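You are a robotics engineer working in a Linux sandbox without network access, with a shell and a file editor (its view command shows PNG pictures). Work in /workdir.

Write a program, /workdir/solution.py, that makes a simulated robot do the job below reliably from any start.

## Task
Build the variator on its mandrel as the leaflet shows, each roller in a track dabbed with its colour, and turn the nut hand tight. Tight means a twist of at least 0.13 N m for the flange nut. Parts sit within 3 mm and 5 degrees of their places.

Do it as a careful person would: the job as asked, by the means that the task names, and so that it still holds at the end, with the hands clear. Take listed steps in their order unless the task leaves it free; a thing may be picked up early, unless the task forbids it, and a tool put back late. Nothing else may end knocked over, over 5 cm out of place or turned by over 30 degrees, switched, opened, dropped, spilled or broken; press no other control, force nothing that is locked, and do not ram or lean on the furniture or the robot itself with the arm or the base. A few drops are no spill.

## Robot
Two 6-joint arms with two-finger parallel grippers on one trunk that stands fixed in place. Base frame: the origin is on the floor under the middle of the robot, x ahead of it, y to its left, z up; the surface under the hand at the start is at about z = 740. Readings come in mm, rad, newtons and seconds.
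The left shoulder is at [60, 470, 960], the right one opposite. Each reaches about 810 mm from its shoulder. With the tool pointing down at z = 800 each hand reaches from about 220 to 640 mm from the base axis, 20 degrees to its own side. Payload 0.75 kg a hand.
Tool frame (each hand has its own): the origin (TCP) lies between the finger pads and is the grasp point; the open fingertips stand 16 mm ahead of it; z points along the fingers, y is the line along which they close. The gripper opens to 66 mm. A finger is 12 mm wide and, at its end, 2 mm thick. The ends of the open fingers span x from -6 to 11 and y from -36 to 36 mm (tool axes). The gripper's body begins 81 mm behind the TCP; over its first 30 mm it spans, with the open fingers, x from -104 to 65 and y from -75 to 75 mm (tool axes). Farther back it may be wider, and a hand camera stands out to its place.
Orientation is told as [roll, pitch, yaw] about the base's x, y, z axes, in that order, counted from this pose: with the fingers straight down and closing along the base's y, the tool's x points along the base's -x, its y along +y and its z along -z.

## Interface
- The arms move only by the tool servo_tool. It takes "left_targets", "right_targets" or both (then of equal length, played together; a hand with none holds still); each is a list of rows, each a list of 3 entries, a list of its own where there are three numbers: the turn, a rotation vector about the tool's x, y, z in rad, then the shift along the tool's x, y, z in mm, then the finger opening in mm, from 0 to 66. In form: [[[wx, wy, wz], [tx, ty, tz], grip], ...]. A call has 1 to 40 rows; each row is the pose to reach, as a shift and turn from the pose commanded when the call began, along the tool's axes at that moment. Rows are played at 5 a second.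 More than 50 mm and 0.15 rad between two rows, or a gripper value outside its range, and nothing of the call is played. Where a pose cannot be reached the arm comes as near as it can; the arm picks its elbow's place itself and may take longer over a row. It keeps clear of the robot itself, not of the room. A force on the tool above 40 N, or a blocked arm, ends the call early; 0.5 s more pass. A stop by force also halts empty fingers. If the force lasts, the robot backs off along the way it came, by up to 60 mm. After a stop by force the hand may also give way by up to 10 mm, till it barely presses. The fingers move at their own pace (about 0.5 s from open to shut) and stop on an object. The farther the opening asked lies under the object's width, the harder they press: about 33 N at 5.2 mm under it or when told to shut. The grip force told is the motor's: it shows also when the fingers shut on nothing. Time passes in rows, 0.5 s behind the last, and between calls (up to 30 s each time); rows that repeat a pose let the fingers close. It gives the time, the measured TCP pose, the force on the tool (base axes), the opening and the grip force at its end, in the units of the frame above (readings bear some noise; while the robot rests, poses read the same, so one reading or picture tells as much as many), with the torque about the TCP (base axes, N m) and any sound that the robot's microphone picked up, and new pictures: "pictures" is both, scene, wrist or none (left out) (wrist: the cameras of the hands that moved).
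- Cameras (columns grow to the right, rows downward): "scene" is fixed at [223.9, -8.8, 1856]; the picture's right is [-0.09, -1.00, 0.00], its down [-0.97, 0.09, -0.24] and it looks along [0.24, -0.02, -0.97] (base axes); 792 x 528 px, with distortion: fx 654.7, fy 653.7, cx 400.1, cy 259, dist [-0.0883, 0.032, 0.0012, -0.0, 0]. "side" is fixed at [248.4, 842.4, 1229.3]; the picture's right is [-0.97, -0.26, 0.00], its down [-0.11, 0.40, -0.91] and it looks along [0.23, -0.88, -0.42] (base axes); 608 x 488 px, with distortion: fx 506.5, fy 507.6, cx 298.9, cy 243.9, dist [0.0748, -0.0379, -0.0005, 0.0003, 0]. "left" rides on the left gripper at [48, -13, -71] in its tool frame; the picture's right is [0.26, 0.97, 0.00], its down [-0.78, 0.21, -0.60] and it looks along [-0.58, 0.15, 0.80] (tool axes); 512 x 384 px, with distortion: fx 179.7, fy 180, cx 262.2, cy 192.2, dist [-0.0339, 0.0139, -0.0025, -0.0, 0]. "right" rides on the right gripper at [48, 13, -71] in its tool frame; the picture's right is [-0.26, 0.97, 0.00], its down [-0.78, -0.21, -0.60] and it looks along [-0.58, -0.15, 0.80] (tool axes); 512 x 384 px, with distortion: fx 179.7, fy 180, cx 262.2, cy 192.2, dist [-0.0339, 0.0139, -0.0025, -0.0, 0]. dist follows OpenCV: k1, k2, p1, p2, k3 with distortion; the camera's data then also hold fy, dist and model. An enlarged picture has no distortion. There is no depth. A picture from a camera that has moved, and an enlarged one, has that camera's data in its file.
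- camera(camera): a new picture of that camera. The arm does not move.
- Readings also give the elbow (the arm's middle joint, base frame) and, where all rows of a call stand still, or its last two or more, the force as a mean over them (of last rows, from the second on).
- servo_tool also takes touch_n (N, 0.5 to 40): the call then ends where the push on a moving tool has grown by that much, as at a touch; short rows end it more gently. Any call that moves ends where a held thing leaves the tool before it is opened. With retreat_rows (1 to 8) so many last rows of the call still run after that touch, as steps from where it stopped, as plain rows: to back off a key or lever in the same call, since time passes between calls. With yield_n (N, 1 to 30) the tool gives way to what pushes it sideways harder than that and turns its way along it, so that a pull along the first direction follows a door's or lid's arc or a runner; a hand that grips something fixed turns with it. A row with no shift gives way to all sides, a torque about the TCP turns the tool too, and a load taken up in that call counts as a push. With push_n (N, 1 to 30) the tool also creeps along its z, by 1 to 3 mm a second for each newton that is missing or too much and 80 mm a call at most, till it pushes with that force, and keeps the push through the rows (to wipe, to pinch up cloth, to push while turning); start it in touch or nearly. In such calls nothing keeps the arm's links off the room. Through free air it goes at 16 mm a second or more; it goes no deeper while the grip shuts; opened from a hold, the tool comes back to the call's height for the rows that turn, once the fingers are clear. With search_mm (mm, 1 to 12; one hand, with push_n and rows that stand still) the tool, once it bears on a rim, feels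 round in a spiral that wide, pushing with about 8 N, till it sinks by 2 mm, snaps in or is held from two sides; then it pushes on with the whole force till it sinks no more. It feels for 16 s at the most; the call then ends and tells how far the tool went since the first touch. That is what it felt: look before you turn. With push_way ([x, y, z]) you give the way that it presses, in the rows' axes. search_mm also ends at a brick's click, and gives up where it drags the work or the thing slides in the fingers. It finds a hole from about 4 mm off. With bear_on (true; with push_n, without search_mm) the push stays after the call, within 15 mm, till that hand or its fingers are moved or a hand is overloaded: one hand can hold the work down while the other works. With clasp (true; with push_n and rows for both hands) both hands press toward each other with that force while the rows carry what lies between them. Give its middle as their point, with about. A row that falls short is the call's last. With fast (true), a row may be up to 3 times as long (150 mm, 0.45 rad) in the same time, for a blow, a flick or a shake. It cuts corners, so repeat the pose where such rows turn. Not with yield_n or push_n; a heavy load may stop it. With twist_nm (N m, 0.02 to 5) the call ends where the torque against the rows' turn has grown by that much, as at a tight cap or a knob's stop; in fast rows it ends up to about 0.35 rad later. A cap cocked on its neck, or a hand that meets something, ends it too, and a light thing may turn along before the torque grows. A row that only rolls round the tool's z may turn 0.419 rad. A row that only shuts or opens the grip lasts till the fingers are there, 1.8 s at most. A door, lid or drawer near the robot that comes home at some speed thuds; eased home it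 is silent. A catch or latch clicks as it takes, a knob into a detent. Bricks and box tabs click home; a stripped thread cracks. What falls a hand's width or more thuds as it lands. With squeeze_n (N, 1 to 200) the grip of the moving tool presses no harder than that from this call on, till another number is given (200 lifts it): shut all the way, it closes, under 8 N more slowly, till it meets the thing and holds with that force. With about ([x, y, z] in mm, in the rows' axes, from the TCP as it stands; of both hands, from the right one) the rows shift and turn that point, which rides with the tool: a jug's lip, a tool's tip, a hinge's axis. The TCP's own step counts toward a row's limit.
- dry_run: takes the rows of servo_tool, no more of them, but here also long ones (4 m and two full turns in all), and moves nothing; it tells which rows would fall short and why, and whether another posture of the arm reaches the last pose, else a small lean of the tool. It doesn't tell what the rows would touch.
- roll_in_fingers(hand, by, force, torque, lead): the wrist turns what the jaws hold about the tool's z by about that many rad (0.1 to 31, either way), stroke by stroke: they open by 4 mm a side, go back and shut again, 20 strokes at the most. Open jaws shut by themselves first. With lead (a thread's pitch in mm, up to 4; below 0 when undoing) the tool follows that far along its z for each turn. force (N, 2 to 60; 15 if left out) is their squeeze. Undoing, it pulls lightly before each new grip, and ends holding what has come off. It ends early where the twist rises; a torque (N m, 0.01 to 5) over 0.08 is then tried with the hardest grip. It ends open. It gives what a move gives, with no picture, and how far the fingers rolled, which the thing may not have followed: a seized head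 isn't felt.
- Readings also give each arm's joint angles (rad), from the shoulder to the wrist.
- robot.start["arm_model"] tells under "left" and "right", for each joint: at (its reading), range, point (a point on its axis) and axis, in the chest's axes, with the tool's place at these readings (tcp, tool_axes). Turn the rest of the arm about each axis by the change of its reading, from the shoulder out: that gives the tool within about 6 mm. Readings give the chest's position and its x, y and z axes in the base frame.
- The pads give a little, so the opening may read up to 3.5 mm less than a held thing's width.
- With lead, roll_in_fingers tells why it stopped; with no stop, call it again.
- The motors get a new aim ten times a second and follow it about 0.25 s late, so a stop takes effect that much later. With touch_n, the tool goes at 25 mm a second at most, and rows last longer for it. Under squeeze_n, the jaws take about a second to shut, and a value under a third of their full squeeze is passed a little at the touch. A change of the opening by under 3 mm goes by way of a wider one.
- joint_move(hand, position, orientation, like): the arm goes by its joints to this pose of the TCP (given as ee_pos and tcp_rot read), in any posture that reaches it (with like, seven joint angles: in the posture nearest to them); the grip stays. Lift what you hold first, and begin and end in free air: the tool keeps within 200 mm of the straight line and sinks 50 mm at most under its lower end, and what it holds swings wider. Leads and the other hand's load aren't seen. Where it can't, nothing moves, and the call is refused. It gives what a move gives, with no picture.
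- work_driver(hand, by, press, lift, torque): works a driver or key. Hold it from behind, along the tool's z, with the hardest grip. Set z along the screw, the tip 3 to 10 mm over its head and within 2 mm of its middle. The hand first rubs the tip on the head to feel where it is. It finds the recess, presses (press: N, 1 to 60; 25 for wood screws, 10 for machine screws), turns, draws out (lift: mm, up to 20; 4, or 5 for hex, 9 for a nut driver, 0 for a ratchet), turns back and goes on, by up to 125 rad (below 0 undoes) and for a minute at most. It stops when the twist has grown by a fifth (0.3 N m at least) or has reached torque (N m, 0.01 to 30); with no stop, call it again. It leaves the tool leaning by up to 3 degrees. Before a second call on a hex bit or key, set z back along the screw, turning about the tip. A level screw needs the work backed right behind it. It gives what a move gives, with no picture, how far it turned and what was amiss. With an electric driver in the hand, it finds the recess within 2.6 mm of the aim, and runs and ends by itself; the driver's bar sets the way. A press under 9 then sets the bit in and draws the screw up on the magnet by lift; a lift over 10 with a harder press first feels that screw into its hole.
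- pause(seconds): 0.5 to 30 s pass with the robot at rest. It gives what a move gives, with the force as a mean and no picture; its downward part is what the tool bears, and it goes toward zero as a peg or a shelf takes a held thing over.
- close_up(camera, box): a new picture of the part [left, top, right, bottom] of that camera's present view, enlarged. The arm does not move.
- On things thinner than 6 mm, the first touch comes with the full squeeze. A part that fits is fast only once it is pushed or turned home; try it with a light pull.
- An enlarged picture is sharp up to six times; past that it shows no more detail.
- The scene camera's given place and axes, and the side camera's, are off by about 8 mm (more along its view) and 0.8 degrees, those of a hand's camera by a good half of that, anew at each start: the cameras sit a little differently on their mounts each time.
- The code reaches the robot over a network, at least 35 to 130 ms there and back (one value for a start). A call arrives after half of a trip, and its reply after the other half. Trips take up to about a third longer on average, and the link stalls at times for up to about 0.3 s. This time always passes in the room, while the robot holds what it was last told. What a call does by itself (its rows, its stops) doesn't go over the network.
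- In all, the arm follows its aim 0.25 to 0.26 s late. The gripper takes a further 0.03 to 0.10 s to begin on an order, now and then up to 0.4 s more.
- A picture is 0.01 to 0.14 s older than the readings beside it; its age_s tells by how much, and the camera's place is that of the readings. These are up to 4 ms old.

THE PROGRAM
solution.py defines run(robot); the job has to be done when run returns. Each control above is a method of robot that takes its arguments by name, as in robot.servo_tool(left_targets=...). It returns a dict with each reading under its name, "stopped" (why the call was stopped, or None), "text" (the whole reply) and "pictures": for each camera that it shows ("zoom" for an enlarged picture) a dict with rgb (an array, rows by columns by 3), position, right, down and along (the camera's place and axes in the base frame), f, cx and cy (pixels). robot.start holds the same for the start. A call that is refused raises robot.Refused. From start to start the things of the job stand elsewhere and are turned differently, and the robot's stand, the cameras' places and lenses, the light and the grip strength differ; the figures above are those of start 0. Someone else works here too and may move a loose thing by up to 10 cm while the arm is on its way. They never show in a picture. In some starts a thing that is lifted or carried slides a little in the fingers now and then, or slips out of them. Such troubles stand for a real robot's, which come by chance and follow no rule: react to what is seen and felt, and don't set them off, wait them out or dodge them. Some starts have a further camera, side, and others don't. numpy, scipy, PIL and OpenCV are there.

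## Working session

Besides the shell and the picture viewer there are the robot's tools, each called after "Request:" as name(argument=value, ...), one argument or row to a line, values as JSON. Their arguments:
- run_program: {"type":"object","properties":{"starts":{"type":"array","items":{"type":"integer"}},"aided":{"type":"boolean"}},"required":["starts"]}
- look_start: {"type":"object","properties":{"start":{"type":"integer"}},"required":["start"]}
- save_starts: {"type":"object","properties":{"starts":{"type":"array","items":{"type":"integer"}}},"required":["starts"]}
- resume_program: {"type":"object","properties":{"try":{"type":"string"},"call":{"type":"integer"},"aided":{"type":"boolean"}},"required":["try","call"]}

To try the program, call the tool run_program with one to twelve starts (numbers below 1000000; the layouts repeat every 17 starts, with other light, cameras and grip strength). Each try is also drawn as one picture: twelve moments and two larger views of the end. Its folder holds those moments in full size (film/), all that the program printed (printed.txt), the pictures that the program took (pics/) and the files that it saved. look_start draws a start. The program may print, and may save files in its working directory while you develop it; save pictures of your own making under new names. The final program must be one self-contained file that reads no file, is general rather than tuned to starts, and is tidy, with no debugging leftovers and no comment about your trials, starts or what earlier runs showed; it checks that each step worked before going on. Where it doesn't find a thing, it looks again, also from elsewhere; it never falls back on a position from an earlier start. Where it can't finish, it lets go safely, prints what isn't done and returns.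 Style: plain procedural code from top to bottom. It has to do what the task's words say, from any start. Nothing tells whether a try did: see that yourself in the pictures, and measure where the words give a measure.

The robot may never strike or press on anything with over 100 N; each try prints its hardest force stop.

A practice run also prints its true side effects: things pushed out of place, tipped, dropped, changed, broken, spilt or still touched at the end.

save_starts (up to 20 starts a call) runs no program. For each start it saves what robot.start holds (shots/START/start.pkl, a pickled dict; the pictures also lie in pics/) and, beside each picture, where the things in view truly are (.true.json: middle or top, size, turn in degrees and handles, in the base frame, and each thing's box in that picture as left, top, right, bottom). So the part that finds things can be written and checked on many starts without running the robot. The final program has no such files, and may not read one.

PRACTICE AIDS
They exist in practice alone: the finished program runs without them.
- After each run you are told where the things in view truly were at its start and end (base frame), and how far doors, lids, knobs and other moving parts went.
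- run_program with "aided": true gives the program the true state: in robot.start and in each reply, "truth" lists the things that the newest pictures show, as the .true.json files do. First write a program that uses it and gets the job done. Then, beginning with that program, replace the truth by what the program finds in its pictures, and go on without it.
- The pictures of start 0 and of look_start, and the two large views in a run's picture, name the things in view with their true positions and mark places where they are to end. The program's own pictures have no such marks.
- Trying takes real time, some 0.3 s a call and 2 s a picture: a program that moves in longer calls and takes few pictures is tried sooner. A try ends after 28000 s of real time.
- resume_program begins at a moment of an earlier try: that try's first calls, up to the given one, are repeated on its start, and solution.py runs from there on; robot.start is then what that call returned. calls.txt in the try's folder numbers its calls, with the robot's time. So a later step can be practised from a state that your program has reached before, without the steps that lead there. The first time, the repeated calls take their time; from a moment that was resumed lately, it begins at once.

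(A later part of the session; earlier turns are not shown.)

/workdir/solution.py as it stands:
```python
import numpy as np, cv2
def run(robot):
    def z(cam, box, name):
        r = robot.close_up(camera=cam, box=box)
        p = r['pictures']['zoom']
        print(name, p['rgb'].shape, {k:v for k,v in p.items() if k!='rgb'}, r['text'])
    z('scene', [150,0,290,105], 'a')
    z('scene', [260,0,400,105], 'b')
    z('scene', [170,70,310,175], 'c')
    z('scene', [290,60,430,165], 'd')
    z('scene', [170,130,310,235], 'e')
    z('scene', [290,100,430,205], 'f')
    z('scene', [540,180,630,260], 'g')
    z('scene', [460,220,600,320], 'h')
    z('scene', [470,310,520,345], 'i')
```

View /workdir/pics/m0.png

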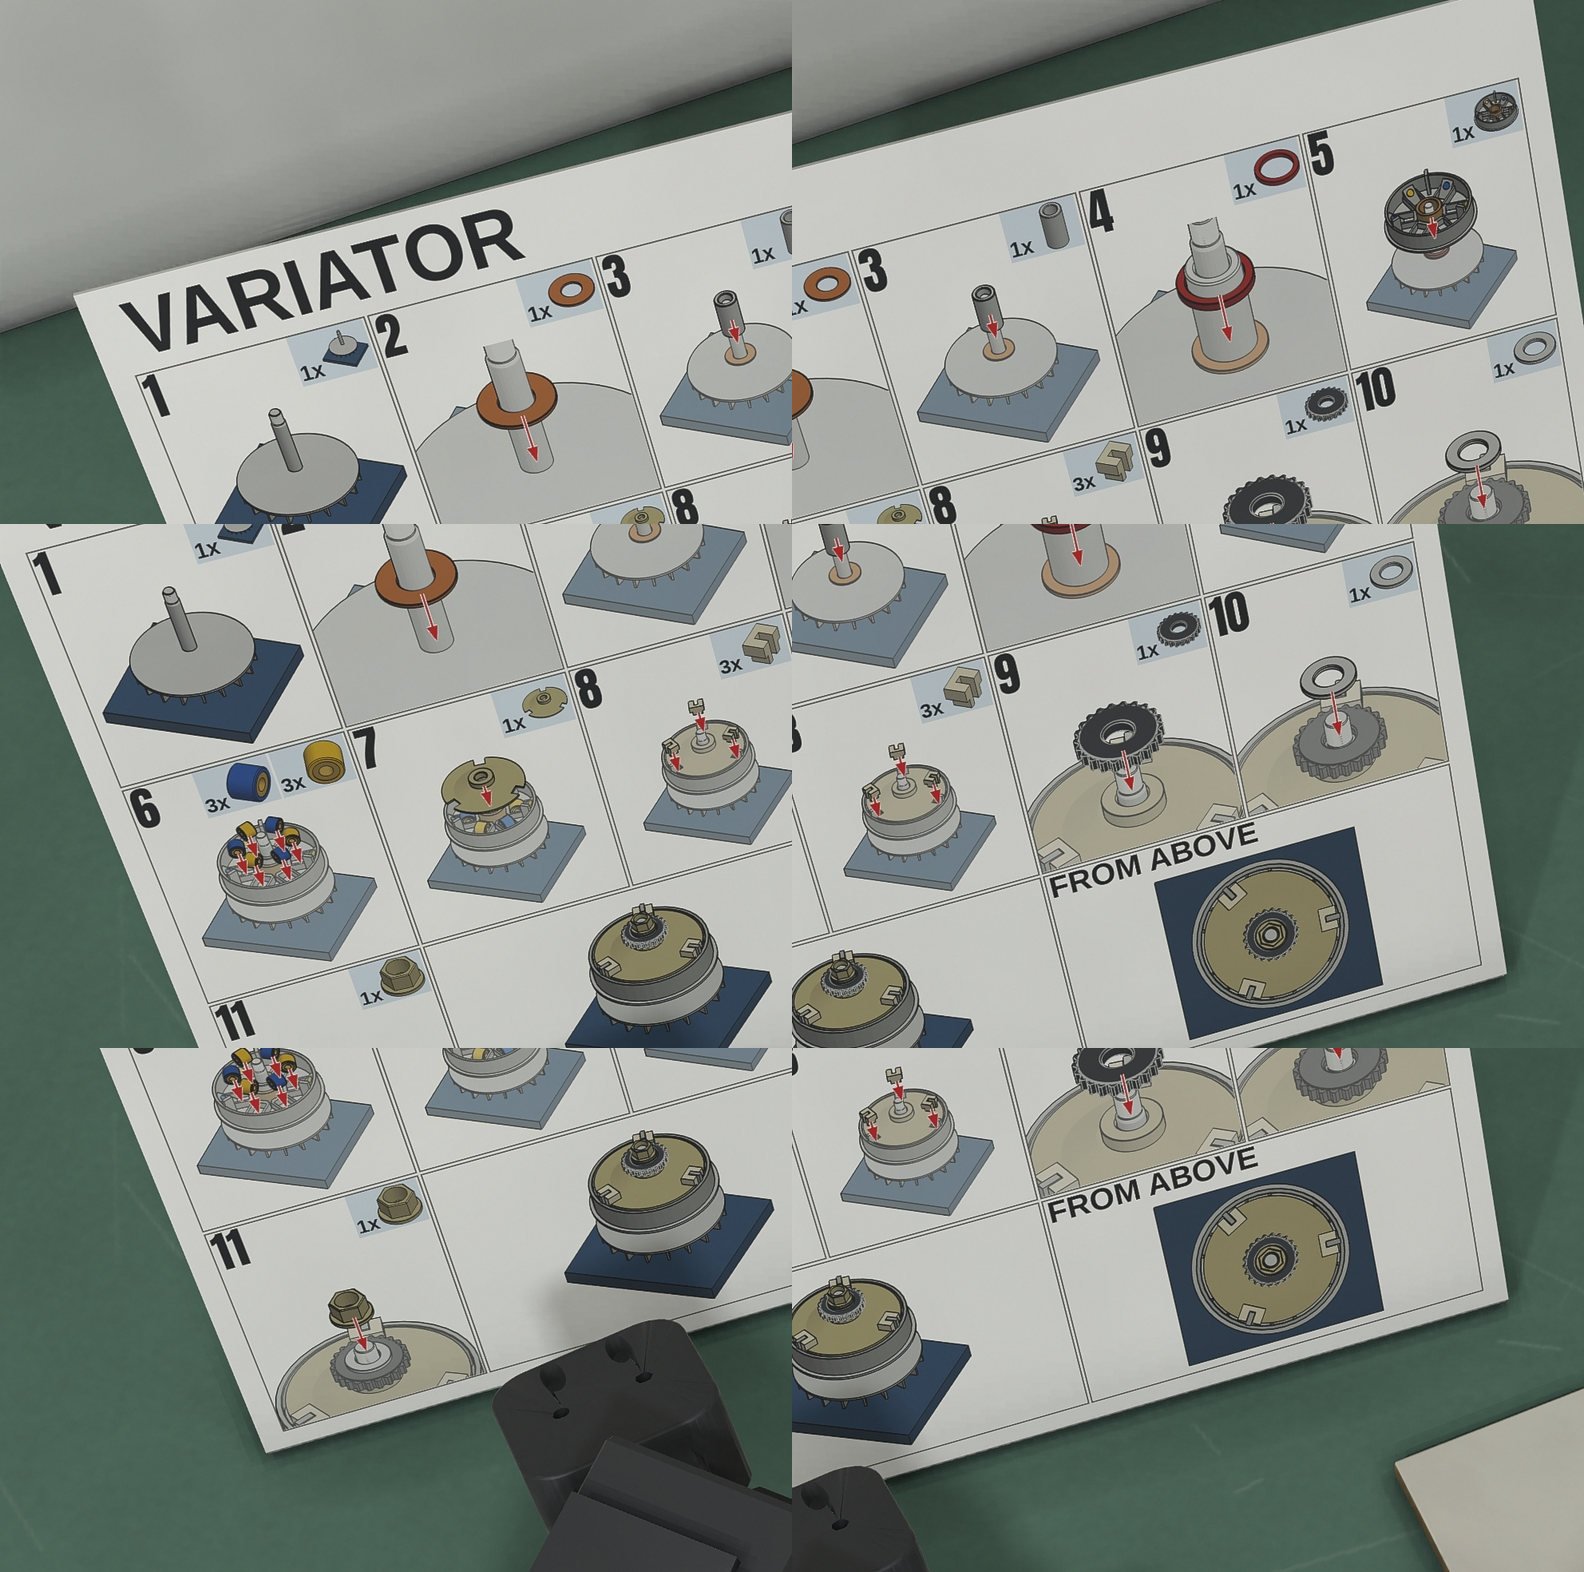

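View /workdir/pics/m1.png

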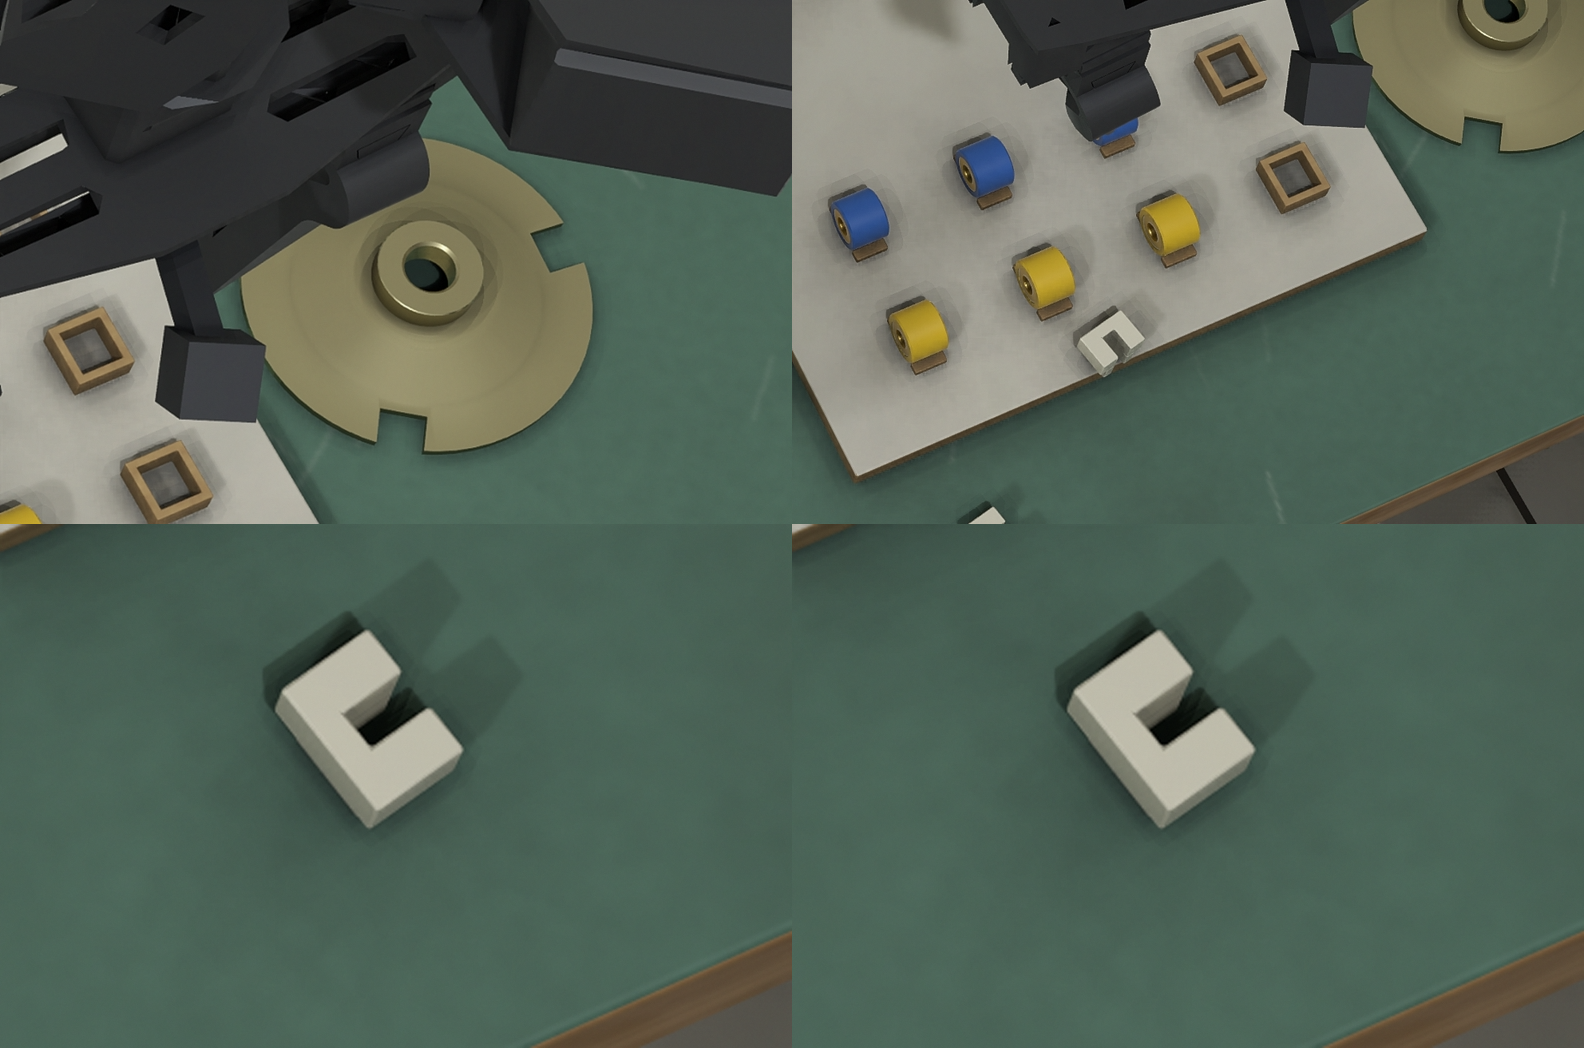

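```bash
cd /workdir; mkdir -p dev; cat > dev/lib0.py <<'E'
import numpy as np, cv2, pickle, time, os
from scipy.spatial.transform import Rotation as Rot
R0 = np.diag([-1.0, 1.0, -1.0])
S = {}
LOG = []
def rot_of(rpy): return Rot.from_euler('xyz', rpy).as_matrix() @ R0
def rv(R): return Rot.from_matrix(R).as_rotvec()
def rm(v): return Rot.from_rotvec(v).as_matrix()
def note(r, tag=''):
    S['r'] = r
    d = {k: v for k, v in r.items() if k != 'pictures'}
    d['pictures'] = {c: {k: v for k, v in p.items() if k != 'rgb'} for c, p in r.get('pictures', {}).items()}
    d['tag'] = tag
    d['cmd'] = {h: (S[h][0].copy(), S[h][1].copy()) for h in ('left', 'right') if h in S}
    LOG.append(d)
    pickle.dump(LOG, open('log.pkl', 'wb'))
    if 'left_ee_pos' in r: S['last'] = r
    return r
def meas(h):
    r = S['last']; return np.array(r[h + '_ee_pos']), rot_of(r[h + '_tcp_rot'])
def init(robot):
    S['robot'] = robot; note(robot.start, 'start')
    for h in ('left', 'right'):
        S[h] = meas(h); S[h + 'g'] = 66
def cmd_to(h, p, R, g=None, step=40, rstep=0.13, hold=1, tag='', **kw):
    p0, Rc = S[h]
    if g is None: g = S[h + 'g']
    S[h + 'g'] = g
    t = Rc.T @ (np.array(p, float) - p0); w = rv(Rc.T @ R)
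    n = int(max(1, np.ceil(np.linalg.norm(t) / step), np.ceil(np.linalg.norm(w) / rstep)))
    rows = [[(w * k / n).tolist(), (t * k / n).tolist(), float(g)] for k in range(1, n + 1)]
    rows += [rows[-1]] * hold
    r = S['robot'].servo_tool(**{h + '_targets': rows}, **kw)
    S[h] = (np.array(p, float), R)
    return note(r, tag)
def goto(h, p, R, g=None, its=2, **kw):
    p = np.array(p, float)
    r = cmd_to(h, p, R, g, **kw)
    for i in range(its):
        pm, Rm = meas(h)
        print('  err', h, (pm - p).round(1), np.degrees(rv(Rm @ R.T)).round(2), r['stopped'], r[h + '_ft_force'], r[h+'_joint angles'], r['time_s'])
        r = cmd_to(h, S[h][0] + p - pm, R @ Rm.T @ S[h][1], g)
    pm, Rm = meas(h)
    print('  fin', h, (pm - p).round(1), np.degrees(rv(Rm @ R.T)).round(2), 'cmd-meas', (S[h][0] - pm).round(1), r['stopped'], r[h + '_ft_force'], r['time_s'])
    return r
def cam(c, tag=''): return note(S['robot'].camera(camera=c), tag)['pictures'][c]
def zoom(c, box, tag=''): return note(S['robot'].close_up(camera=c, box=[int(b) for b in box]), tag)['pictures']['zoom']
def things(name, r=None): return [t for t in (r or S['robot'].start)['truth'] if name in t['name']]
def yawR(a, pitch=0, roll=0): return rot_of([roll, pitch, a])
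E
cat > dev/e1.py <<'E'
def run(robot):
    init(robot)
    print(os.getcwd(), os.listdir('.'), type(robot.start['truth']))
    t0 = time.time()
    def look(h, p, yaw=0, boxes=([180,130,345,255],), pitch=0):
        goto(h, p, yawR(yaw, pitch))
        cam(h)
        for b in boxes: zoom(h, b)
        print('real', time.time() - t0)
    look('left', [514, 310, 900])
    look('left', [514, 310, 825], boxes=([130,80,390,275],[200,110,330,205]))
    print(S['r']['text']); print(S['r'].keys())
    look('left', [463, 112, 930])
    look('right', [389, -338, 900])
    look('right', [389, -338, 790])
    look('right', [389, -238, 850])
    look('right', [414, 11, 850])
    look('right', [414, 11, 775], yaw=0.7)
E
cat dev/lib0.py dev/e1.py > solution.py
```

```text
(no output)
```

Request:
run_program(
  starts=[15],
  aided=true,
)

```text
start 15: the program ran to its end; ended at 32 s after 41 calls; force stops 0; side effects: none; picture: runs/003_start15/film.png
truly, at the start (base frame, mm): variator mandrel middle [463.0, 112.0, 809.0], turned -90.0 degrees; copper shim middle [367.0, 480.0, 758.0], turned -94.0 degrees; pulley boss middle [308.0, 34.0, 763.0], turned -38.0 degrees; red restrictor ring middle [357.0, 341.0, 759.0], turned -94.0 degrees; sliding pulley face middle [514.0, 310.0, 771.0], turned -5.0 degrees; yellow roller middle [362.0, -94.0, 758.0], turned 180.0 degrees; blue roller middle [407.0, -94.0, 758.0], turned 180.0 degrees; yellow roller middle [362.0, -142.0, 758.0], turned 180.0 degrees; blue roller middle [407.0, -142.0, 758.0], turned 180.0 degrees; yellow roller middle [362.0, -190.0, 758.0], turned 180.0 degrees; blue roller middle [407.0, -190.0, 758.0], turned 180.0 degrees; ramp plate middle [389.0, -338.0, 749.0], turned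 144.0 degrees; nylon slider middle [332.0, -151.0, 756.0], turned -169.0 degrees; nylon slider middle [288.0, -85.0, 747.0], turned -79.0 degrees; nylon slider middle [414.0, 11.0, 747.0], turned 60.0 degrees; starter gear middle [512.0, -232.0, 758.0], turned -90.0 degrees
truly, at the end (base frame, mm): variator mandrel middle [463.0, 112.0, 809.0], turned -90.0 degrees; copper shim middle [367.0, 480.0, 758.0], turned -94.0 degrees; pulley boss middle [308.0, 34.0, 763.0], turned -38.0 degrees; red restrictor ring middle [357.0, 341.0, 759.0], turned -94.0 degrees; sliding pulley face middle [514.0, 310.0, 771.0], turned -5.0 degrees; yellow roller middle [362.0, -94.0, 758.0], turned 180.0 degrees; blue roller middle [407.0, -94.0, 758.0], turned 180.0 degrees; yellow roller middle [362.0, -142.0, 758.0], turned 180.0 degrees; blue roller middle [407.0, -142.0, 758.0], turned 180.0 degrees; yellow roller middle [362.0, -190.0, 758.0], turned 180.0 degrees; blue roller middle [407.0, -190.0, 758.0], turned 180.0 degrees; ramp plate middle [389.0, -338.0, 749.0], turned 144.0 degrees; nylon slider middle [332.0, -151.0, 756.0], turned -169.0 degrees; nylon slider middle [288.0, -85.0, 747.0], turned -79.0 degrees; nylon slider middle [414.0, 11.0, 747.0], turned 60.0 degrees; starter gear middle [512.0, -232.0, 758.0], turned -90.0 degrees
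 0.333] 6.6
  fin left [-0.9  0.6 -3.8] [ 0.23 -0.   -0.29] cmd-meas [-1.1  4.6 -1.4] None [5.1, -1.2, 1.2] 7.6
real 7.247057199478149
3.91 times; it has an f, cx and cy of its own
dict_keys(['stopped', 'text', '3.91 times; it has an f, cx and cy of its own', 'truth', 'pictures'])
  err left [-0.3 -1.2 -0.9] [ 0.34  0.29 -0.23] None [-12.7, 11.3, -3.3] [0.728, 0.717, 0.0, 0.915, 0.0, 1.518, 0.724] 9.7
  err left [ 0.9 -3.1 -2.8] [-0.23  0.   -0.06] None [9.1, -9.1, 2.2] [0.728, 0.717, 0.0, 0.922, 0.003, 1.501, 0.724] 10.7
  fin left [-1.4 -0.1 -7.1] [ 0.29  0.57 -0.  ] cmd-meas [ 0.8  4.4 10.8] None [14.3, -12.9, 0.5] 11.7
real 10.965911149978638
  err right [3.2 2.4 3.6] [ 0.63 -0.29  0.12] None [1.8, 2.4, 3.1] [0.38, 0.12, 0.0, 1.963, 0.01, 1.051, 0.374] 13.9
  err right [-0.9 -0.4 -1.4] [0.23 0.12 0.23] None [4.0, 2.3, 1.6] [0.38, 0.12, 0.0, 1.983, 0.003, 1.04, 0.374] 15.0
  fin right [-1.8 -0.7 -1.4] [ 0.    0.4  -0.06] cmd-meas [-0.5 -1.3 -0.8] None [-2.2, -1.5, -0.2] 16.0
real 14.515889644622803
  err right [4.7 2.8 4.4] [ 0.69 -0.52 -0.28] None [1.6, 0.2, 3.6] [0.379, 0.356, 0.0, 2.07, 0.012, 0.703, 0.375] 17.5
  err right [1.  0.2 0.6] [0.23 0.   0.  ] None [2.1, 0.4, 2.9] [0.379, 0.361, 0.0, 2.079, 0.005, 0.7, 0.375] 18.5
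  fin right [-1.  -0.7 -1. ] [0.   0.29 0.  ] cmd-meas [-4.7 -2.3 -4. ] None [2.5, 0.4, 3.1] 19.4
real 17.29661750793457
  err right [-3.4 -1.6 -4.5] [-0.23  0.69 -0.06] None [-1.0, -1.0, -4.2] [0.614, 0.351, 0.0, 1.848, 0.005, 0.956, 0.611] 21.1
  err right [ 0.1  0.1 -0.5] [-0.17  0.4  -0.11] None [-1.0, -1.2, -4.2] [0.614, 0.351, 0.0, 1.833, 0.002, 0.967, 0.614] 22.1
  fin right [3.  2.  0.2] [ 0.29 -0.52  0.12] cmd-meas [ 0.3 -0.5  4.8] None [5.0, 2.8, -3.0] 23.3
real 20.652724266052246
  err right [ 3.4 -0.9 -0.2] [-0.23  0.   -0.23] None [-3.3, -6.3, 1.4] [0.932, 1.196, 0.0, 0.257, -0.002, 1.691, 0.934] 25.8
  err right [ -0.7  -2.1 -14. ] [-0.92  0.8  -0.05] None [6.3, 7.9, -2.7] [0.934, 1.175, 0.0, 0.346, 0.002, 1.642, 0.935] 26.9
  fin right [-0.1 -0.3 -1.9] [-0.17  0.11  0.  ] cmd-meas [-2.6  3.3 16.1] None [4.9, 5.0, -3.9] 27.9
real 24.340412378311157
  err right [ 4.4 -1.1  0.8] [ 0.06 -0.25 -0.29] None [4.6, 5.6, 0.9] [0.93, 1.197, 0.0, 0.501, -0.003, 1.442, 0.236] 30.0
  err right [ 0.4  0.2 -0.8] [-0.31  0.19  0.  ] None [3.7, 4.9, 0.6] [0.935, 1.204, 0.0, 0.494, 0.0, 1.45, 0.236] 31.0
  fin right [ -3.1  -3.7 -14.6] [-0.99  0.74  0.  ] cmd-meas [-1.7  4.6 14.6] None [14.1, 18.4, -6.1] 31.9
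real 27.804483652114868
```

```bash
cd /workdir; d=$(ls -d runs/* | tail -1); cat $d/printed.txt; ls $d $d/pics
```

```text
/workdir/runs/003_start15 ['.link', 'solution.py', 'printed.txt', 'pics', 'log.pkl'] <class 'list'>
  err left [-2.6 -1.9 -1.2] [-0.4   0.69  0.23] None [-10.8, 3.3, -0.1] [0.34, 0.504, 0.0, 1.391, 0.01, 1.257, 0.339] 2.4
  err left [-0.7 -1.3 -0.8] [-0.23  0.23 -0.23] None [-11.1, 3.3, -0.3] [0.34, 0.504, 0.0, 1.388, 0.005, 1.253, 0.335] 3.4
  fin left [ 1.2  0.5 -0.7] [ 0.29 -0.29 -0.17] cmd-meas [2.1 2.7 2.7] None [-6.2, 2.0, -1.1] 4.3
real 3.6444685459136963
  err left [ 2.  -3.1  5.4] [-0.57 -0.29  0.29] None [2.2, -1.4, 3.8] [0.339, 0.602, 0.0, 1.466, 0.01, 1.065, 0.339] 5.6
  err left [ 0.  -2.1 -0.2] [-0.4   0.29  0.  ] None [0.8, -0.3, 3.1] [0.339, 0.611, 0.0, 1.471, 0.01, 1.061, 0.333] 6.6
  fin left [-0.9  0.6 -3.8] [ 0.23 -0.   -0.29] cmd-meas [-1.1  4.6 -1.4] None [5.1, -1.2, 1.2] 7.6
real 7.247057199478149
3.91 times; it has an f, cx and cy of its own
dict_keys(['stopped', 'text', '3.91 times; it has an f, cx and cy of its own', 'truth', 'pictures'])
  err left [-0.3 -1.2 -0.9] [ 0.34  0.29 -0.23] None [-12.7, 11.3, -3.3] [0.728, 0.717, 0.0, 0.915, 0.0, 1.518, 0.724] 9.7
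  err left [ 0.9 -3.1 -2.8] [-0.23  0.   -0.06] None [9.1, -9.1, 2.2] [0.728, 0.717, 0.0, 0.922, 0.003, 1.501, 0.724] 10.7
  fin left [-1.4 -0.1 -7.1] [ 0.29  0.57 -0.  ] cmd-meas [ 0.8  4.4 10.8] None [14.3, -12.9, 0.5] 11.7
real 10.965911149978638
  err right [3.2 2.4 3.6] [ 0.63 -0.29  0.12] None [1.8, 2.4, 3.1] [0.38, 0.12, 0.0, 1.963, 0.01, 1.051, 0.374] 13.9
  err right [-0.9 -0.4 -1.4] [0.23 0.12 0.23] None [4.0, 2.3, 1.6] [0.38, 0.12, 0.0, 1.983, 0.003, 1.04, 0.374] 15.0
  fin right [-1.8 -0.7 -1.4] [ 0.    0.4  -0.06] cmd-meas [-0.5 -1.3 -0.8] None [-2.2, -1.5, -0.2] 16.0
real 14.515889644622803
  err right [4.7 2.8 4.4] [ 0.69 -0.52 -0.28] None [1.6, 0.2, 3.6] [0.379, 0.356, 0.0, 2.07, 0.012, 0.703, 0.375] 17.5
  err right [1.  0.2 0.6] [0.23 0.   0.  ] None [2.1, 0.4, 2.9] [0.379, 0.361, 0.0, 2.079, 0.005, 0.7, 0.375] 18.5
  fin right [-1.  -0.7 -1. ] [0.   0.29 0.  ] cmd-meas [-4.7 -2.3 -4. ] None [2.5, 0.4, 3.1] 19.4
real 17.29661750793457
  err right [-3.4 -1.6 -4.5] [-0.23  0.69 -0.06] None [-1.0, -1.0, -4.2] [0.614, 0.351, 0.0, 1.848, 0.005, 0.956, 0.611] 21.1
  err right [ 0.1  0.1 -0.5] [-0.17  0.4  -0.11] None [-1.0, -1.2, -4.2] [0.614, 0.351, 0.0, 1.833, 0.002, 0.967, 0.614] 22.1
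  fin right [3.  2.  0.2] [ 0.29 -0.52  0.12] cmd-meas [ 0.3 -0.5  4.8] None [5.0, 2.8, -3.0] 23.3
real 20.652724266052246
  err right [ 3.4 -0.9 -0.2] [-0.23  0.   -0.23] None [-3.3, -6.3, 1.4] [0.932, 1.196, 0.0, 0.257, -0.002, 1.691, 0.934] 25.8
  err right [ -0.7  -2.1 -14. ] [-0.92  0.8  -0.05] None [6.3, 7.9, -2.7] [0.934, 1.175, 0.0, 0.346, 0.002, 1.642, 0.935] 26.9
  fin right [-0.1 -0.3 -1.9] [-0.17  0.11  0.  ] cmd-meas [-2.6  3.3 16.1] None [4.9, 5.0, -3.9] 27.9
real 24.340412378311157
  err right [ 4.4 -1.1  0.8] [ 0.06 -0.25 -0.29] None [4.6, 5.6, 0.9] [0.93, 1.197, 0.0, 0.501, -0.003, 1.442, 0.236] 30.0
  err right [ 0.4  0.2 -0.8] [-0.31  0.19  0.  ] None [3.7, 4.9, 0.6] [0.935, 1.204, 0.0, 0.494, 0.0, 1.45, 0.236] 31.0
  fin right [ -3.1  -3.7 -14.6] [-0.99  0.74  0.  ] cmd-meas [-1.7  4.6 14.6] None [14.1, 18.4, -6.1] 31.9
real 27.804483652114868
runs/003_start15:
calls.txt
film
film.png
log.pkl
pics
printed.txt
solution.py

runs/003_start15/pics:
000_left.json
000_left.png
000_right.json
000_right.png
000_scene.json
000_scene.png
000_side.json
000_side.png
004_left.json
004_left.png
005_zoom.json
005_zoom.png
010_left.json
010_left.png
011_zoom.json
011_zoom.png
012_zoom.json
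012_zoom.png
017_left.json
017_left.png
018_zoom.json
018_zoom.png
023_right.json
023_right.png
024_zoom.json
024_zoom.png
028_right.json
028_right.png
029_zoom.json
029_zoom.png
034_right.json
034_right.png
035_zoom.json
035_zoom.png
040_right.json
040_right.png
041_zoom.json
041_zoom.png
046_right.json
046_right.png
047_zoom.json
047_zoom.png
```

```bash
cd /workdir; cat > mont.py <<'E'
import sys,cv2,numpy as np
def mont(files,out,cols=3,w=512,h=384,label=True):
    ims=[]
    for f in files:
        a=cv2.imread(f) if isinstance(f,str) else f
        s=min(w/a.shape[1],h/a.shape[0]); a=cv2.resize(a,None,fx=s,fy=s,interpolation=cv2.INTER_AREA if s<1 else cv2.INTER_CUBIC)
        b=np.zeros((h,w,3),np.uint8); b[:min(h,a.shape[0]),:min(w,a.shape[1])]=a[:h,:w]
        if label and isinstance(f,str): cv2.putText(b,f.split('/')[-1][:-4],(3,14),0,0.45,(255,0,255),1)
        ims.append(b)
    while len(ims)%cols: ims.append(np.zeros((h,w,3),np.uint8))
    cv2.imwrite(out,np.vstack([np.hstack(ims[i:i+cols]) for i in range(0,len(ims),cols)]))
if __name__=='__main__':
    cols=int(sys.argv[1]); w=int(sys.argv[2]); mont(sys.argv[3:],'/workdir/pics/m.png',cols,w,w*3//4)
E
cd runs/003_start15/pics; python3 /workdir/mont.py 3 512 004_left.png 005_zoom.png 010_left.png 011_zoom.png 012_zoom.png 018_zoom.png 028_right.png 029_zoom.png 035_zoom.png 040_right.png 046_right.png 047_zoom.png
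```

```text
(no output)
```

View /workdir/pics/m.png

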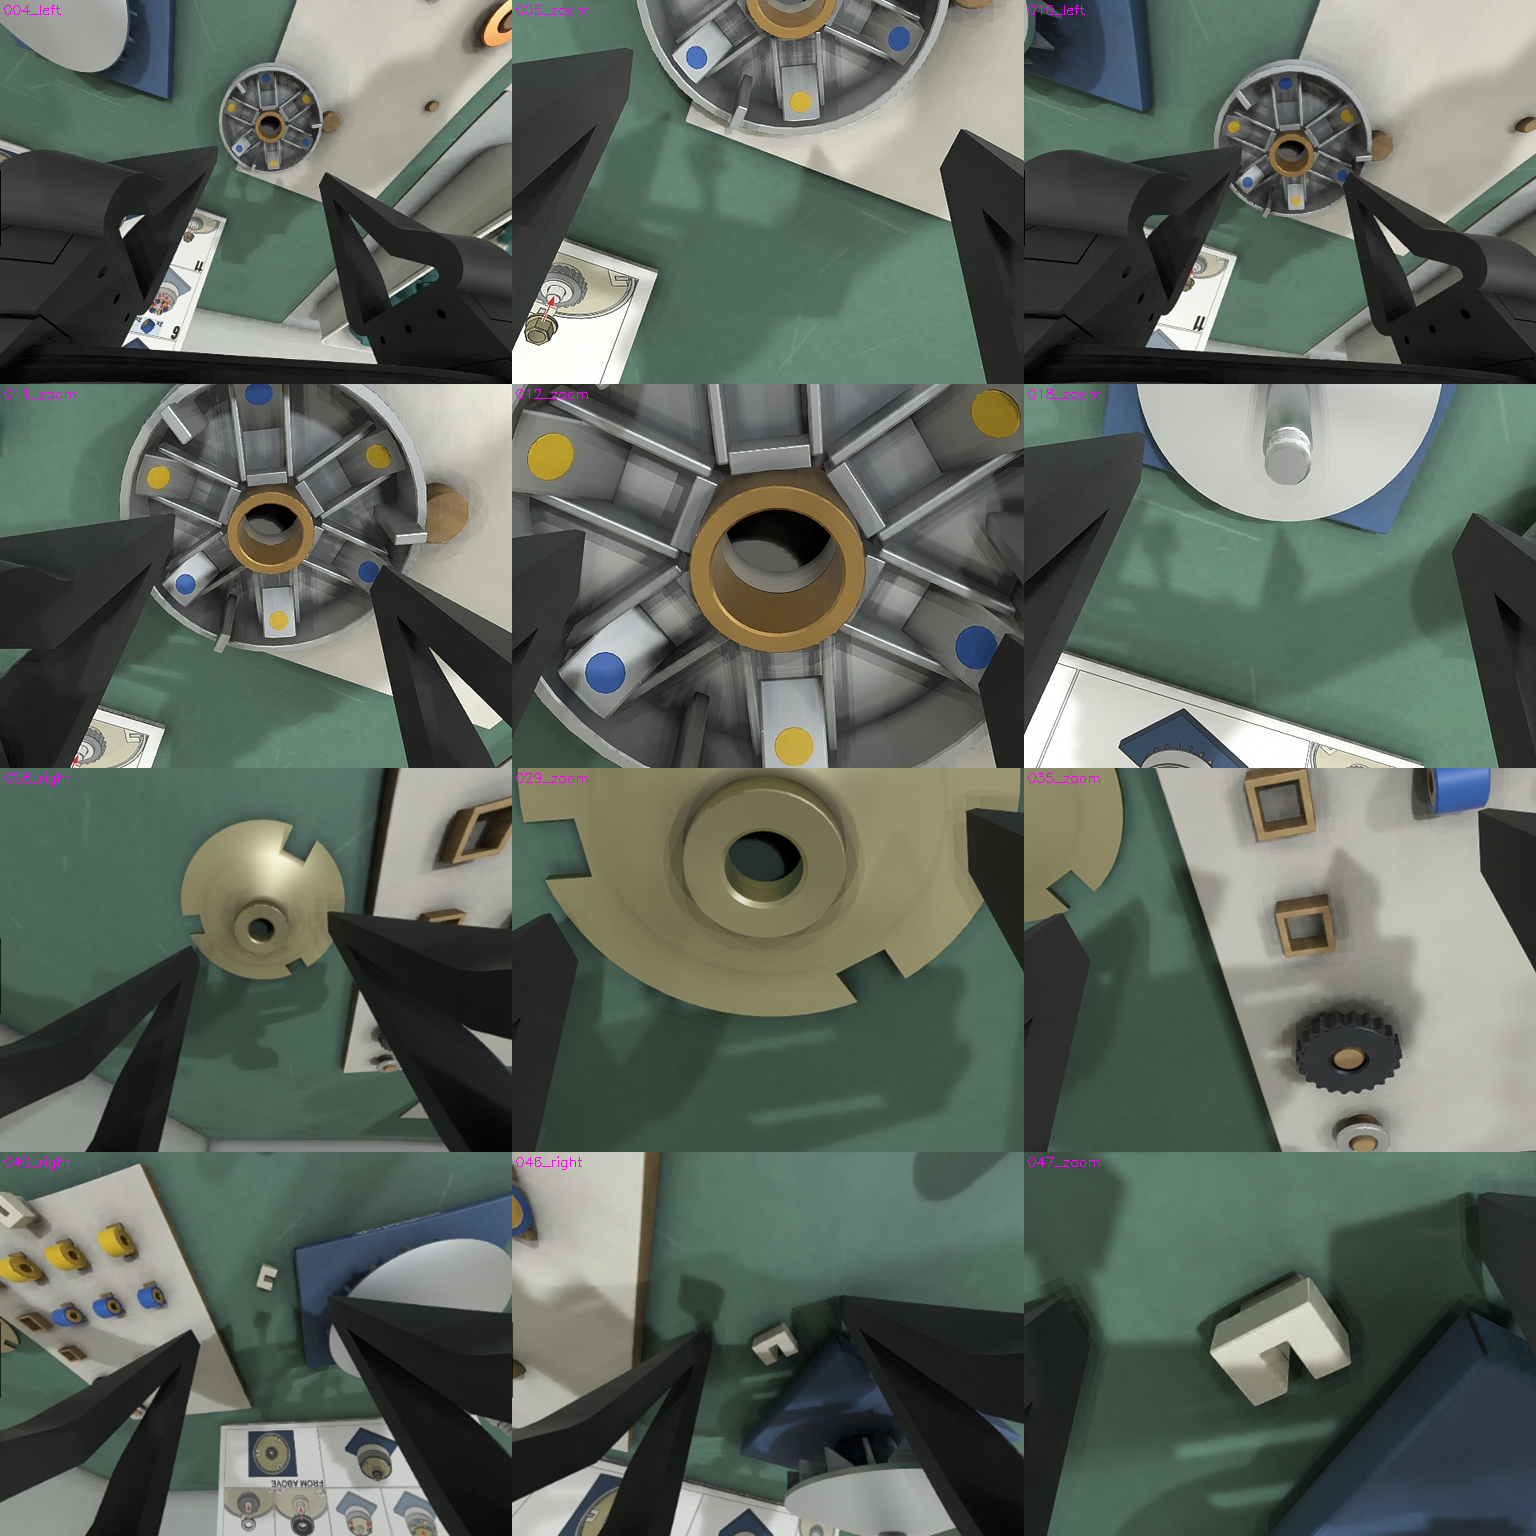

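```bash
cd /workdir; cat >> dev/lib0.py <<'E'
JI = [0, 1, 3, 4, 5, 6]
def arm(h):
    if 'arm' + h not in S:
        m = S.get('model') or S['robot'].start['arm_model']
        m = m[h]
        ax = np.array(m['axis'])[JI]; ax /= np.linalg.norm(ax, axis=1)[:, None]
        u, _, vt = np.linalg.svd(np.array(m['tool_axes']).T)
        o = np.array([0, 0, 960.0])
        S['arm' + h] = dict(at=np.array(m['at'])[JI], pt=np.array(m['point'])[JI] + o, ax=ax, tcp=np.array(m['tcp']) + o, R=u @ vt, rng=np.array(m['range'])[JI])
    return S['arm' + h]
def fk(h, q, jac=False):
    a = arm(h); R = np.eye(3); t = np.zeros(3); P = []; A = []
    for j in range(6):
        P.append(R @ a['pt'][j] + t); A.append(R @ a['ax'][j])
        Q = rm(a['ax'][j] * (q[j] - a['at'][j]))
        t = t + R @ (a['pt'][j] - Q @ a['pt'][j]); R = R @ Q
    p = R @ a['tcp'] + t
    if jac: return p, R @ a['R'], np.array([np.r_[np.cross(A[j], p - P[j]), A[j]] for j in range(6)]).T
    return p, R @ a['R']
def ik(h, p, R, q):
    q = np.array(q, float); W = np.array([1, 1, 1, 200, 200, 200.])
    for i in range(100):
        pc, Rc, J = fk(h, q, True)
        e = np.r_[p - pc, rv(R @ Rc.T)] * W
        if np.abs(e).max() < 1e-3: break
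        J = J * W[:, None]
        d = np.linalg.solve(J.T @ J + np.eye(6) * 4, J.T @ e)
        q += d * min(1, 0.3 / np.abs(d).max())
    return q
def qm(h, r=None): return np.array((r or S['last'])[h + '_joint angles'])[JI]
E
cat > dev/e2.py <<'E'
def run(robot):
    init(robot)
    rng = np.random.default_rng(0)
    for h, p, R in (('left', [463, 200, 930], yawR(0)), ('left', [560, 100, 930], yawR(-0.6, -0.5)), ('left', [330, 400, 880], yawR(0.5)), ('right', [400, -200, 870], yawR(0.3))):
        cmd_to(h, p, R, tag='go')
        q0 = ik(h, np.array(p, float), R, qm(h)); q = q0.copy()
        for i in range(50):
            s = [0.004, 0.01, 0.03][i % 3] if i % 2 else 0.003
            q = q + rng.normal(size=6) * s - 0.1 * (q - q0)
            cmd_to(h, *fk(h, q), hold=[1, 0, 3][i % 5 % 3], tag='id' + h)
            if i % 10 == 0: note(robot.pause(seconds=2), 'pause' + h)
    h = 'left'
    goto(h, [463, 112, 930], yawR(0))
    goto(h, [463, 112, 862], yawR(0), its=1)
    r = cmd_to(h, *S[h], g=0, hold=4); print(r['text'])
    for k in range(6):
        r = cmd_to(h, S[h][0] + [0, 0, 8], S[h][1], hold=2, pictures='scene' if k == 5 else 'none'); print(r['left_ee_pos'], r['left_ft_force'], r['stopped'], r['left_width'])
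    print(things('mandrel', r))
    zoom('side', [200, 150, 400, 350])
E
cat dev/lib0.py dev/e2.py > solution.py
```

```text
(no output)
```

Request:
run_program(
  starts=[15],
  aided=true,
)

```text
start 15: the program ran to its end; ended at 272 s after 237 calls; force stops 0; side effects: var mandrel is still touched; picture: runs/004_start15/film.png
truly, at the start (base frame, mm): variator mandrel middle [463.0, 112.0, 809.0], turned -90.0 degrees; copper shim middle [367.0, 480.0, 758.0], turned -94.0 degrees; pulley boss middle [308.0, 34.0, 763.0], turned -38.0 degrees; red restrictor ring middle [357.0, 341.0, 759.0], turned -94.0 degrees; sliding pulley face middle [514.0, 310.0, 771.0], turned -5.0 degrees; yellow roller middle [362.0, -94.0, 758.0], turned 180.0 degrees; blue roller middle [407.0, -94.0, 758.0], turned 180.0 degrees; yellow roller middle [362.0, -142.0, 758.0], turned 180.0 degrees; blue roller middle [407.0, -142.0, 758.0], turned 180.0 degrees; yellow roller middle [362.0, -190.0, 758.0], turned 180.0 degrees; blue roller middle [407.0, -190.0, 758.0], turned 180.0 degrees; ramp plate middle [389.0, -338.0, 749.0], turned 144.0 degrees; nylon slider middle [332.0, -151.0, 756.0], turned -169.0 degrees; nylon slider middle [288.0, -85.0, 747.0], turned -79.0 degrees; nylon slider middle [414.0, 11.0, 747.0], turned 60.0 degrees; starter gear middle [512.0, -232.0, 758.0], turned -90.0 degrees
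truly, at the end (base frame, mm): variator mandrel middle [451.0, 123.0, 809.0], turned -95.0 degrees; copper shim middle [367.0, 480.0, 758.0], turned -94.0 degrees; pulley boss middle [308.0, 34.0, 763.0], turned -38.0 degrees; red restrictor ring middle [357.0, 341.0, 759.0], turned -94.0 degrees; sliding pulley face middle [514.0, 310.0, 771.0], turned -5.0 degrees; yellow roller middle [362.0, -94.0, 758.0], turned 180.0 degrees; blue roller middle [407.0, -94.0, 758.0], turned 180.0 degrees; yellow roller middle [362.0, -142.0, 758.0], turned 180.0 degrees; blue roller middle [407.0, -142.0, 758.0], turned 180.0 degrees; yellow roller middle [362.0, -190.0, 758.0], turned 180.0 degrees; blue roller middle [407.0, -190.0, 758.0], turned 180.0 degrees; ramp plate middle [389.0, -338.0, 749.0], turned 144.0 degrees; nylon slider middle [332.0, -151.0, 756.0], turned -169.0 degrees; nylon slider middle [288.0, -85.0, 747.0], turned -79.0 degrees; nylon slider middle [414.0, 11.0, 747.0], turned 60.0 degrees; starter gear middle [512.0, -232.0, 758.0], turned -90.0 degrees
  err left [-1.7  0.8 -1.1] [0.11 0.06 0.29] None [-12.2, 11.0, -2.5] [0.728, 0.7, 0.0, 0.946, 0.0, 1.499, 0.733] 258.3
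  err left [ 0.2 -0.7 -0.4] [0.11 0.06 0.29] None [-13.1, 11.0, -3.1] [0.728, 0.71, 0.0, 0.925, 0.002, 1.51, 0.731] 259.3
  fin left [-0.2 -1.9 -0.3] [-0.29  0.17 -0.29] cmd-meas [1.7 1.8 1.8] None [-3.5, 1.0, -0.1] 260.3
  err left [ 1.9 -2.8  4.3] [-0.29 -0.17 -0.29] None [-0.7, 0.4, 2.8] [0.726, 0.759, 0.0, 1.051, 0.002, 1.326, 0.721] 261.4
  fin left [-1.1 -0.8 -3.7] [-0.11  0.29 -0.23] cmd-meas [-0.8  3.6 -0.6] None [4.6, -5.3, 2.2] 262.4
time_s: 264.4
left_ee_pos: [460.7, 108.8, 858.5]
left_tcp_rot: [-0.002, 0.002, -0.005]
left_ft_force: [2.4, -3.3, 0.7]
left_mean force: [1.08, -2.0, 0.88]
left_wrist_torque: [0.23, -0.1, -0.1]
left_width: 13.6
left_grasp_force: 33.3
left_joint angles: [0.733, 0.759, 0.0, 1.075, 0.003, 1.307, 0.726]
left_elbow: [241.8, 303.7, 1136.8]
right_ee_pos: [406.2, -208.4, 857.1]
right_tcp_rot: [0.009, 0.035, 0.265]
right_ft_force: [-0.3, 0.4, -0.1]
right_mean force: [-0.52, 0.05, 1.24]
right_wrist_torque: [-0.03, -0.1, -0.06]
right_width: 66.2
right_grasp_force: 0.1
right_joint angles: [0.637, 0.435, 0.0, 1.662, 0.024, 1.077, 0.361]
right_elbow: [207.5, -363.7, 1209.8]
left joints allow a turn about the tool's z of: [3.665, -2.269]
chest position: [-0.2, -0.2, 959.9]
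chest axes: [[1.0, 0.0, 0.0], [0.0, 1.0, 0.0001], [0.0, -0.0001, 1.0]]
[460.5, 108.9, 858.6] [-6.3, 3.3, -9.8] None 13.6
[456.8, 111.3, 859.1] [-7.0, 5.8, -12.3] None 13.5
[453.3, 113.3, 859.4] [-9.1, 6.8, -16.4] None 13.6
[450.1, 116.3, 859.8] [-13.9, 10.8, -23.2] None 13.5
[448.9, 118.3, 862.7] [-15.9, 11.3, -25.7] None 13.5
[449.6, 119.2, 867.5] [-13.6, 10.5, -25.0] None 13.6
[{'name': 'variator mandrel', 'centre': [451.0, 123.0, 809.0], 'size': [150.0, 130.0, 138.0], 'yaw': -95.0, 'tilt': 0, 'foot_top_z': [740.0, 878.0]}]
```

```bash
cd /workdir; d=$(ls -d runs/* | tail -1); tail -12 $d/printed.txt; ls $d/pics
```

```text
right_joint angles: [0.637, 0.435, 0.0, 1.662, 0.024, 1.077, 0.361]
right_elbow: [207.5, -363.7, 1209.8]
left joints allow a turn about the tool's z of: [3.665, -2.269]
chest position: [-0.2, -0.2, 959.9]
chest axes: [[1.0, 0.0, 0.0], [0.0, 1.0, 0.0001], [0.0, -0.0001, 1.0]]
[460.5, 108.9, 858.6] [-6.3, 3.3, -9.8] None 13.6
[456.8, 111.3, 859.1] [-7.0, 5.8, -12.3] None 13.5
[453.3, 113.3, 859.4] [-9.1, 6.8, -16.4] None 13.6
[450.1, 116.3, 859.8] [-13.9, 10.8, -23.2] None 13.5
[448.9, 118.3, 862.7] [-15.9, 11.3, -25.7] None 13.5
[449.6, 119.2, 867.5] [-13.6, 10.5, -25.0] None 13.6
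[{'name': 'variator mandrel', 'centre': [451.0, 123.0, 809.0], 'size': [150.0, 130.0, 138.0], 'yaw': -95.0, 'tilt': 0, 'foot_top_z': [740.0, 878.0]}]
000_left.json
000_left.png
000_right.json
000_right.png
000_scene.json
000_scene.png
000_side.json
000_side.png
270_scene.json
270_scene.png
271_zoom.json
271_zoom.png
```

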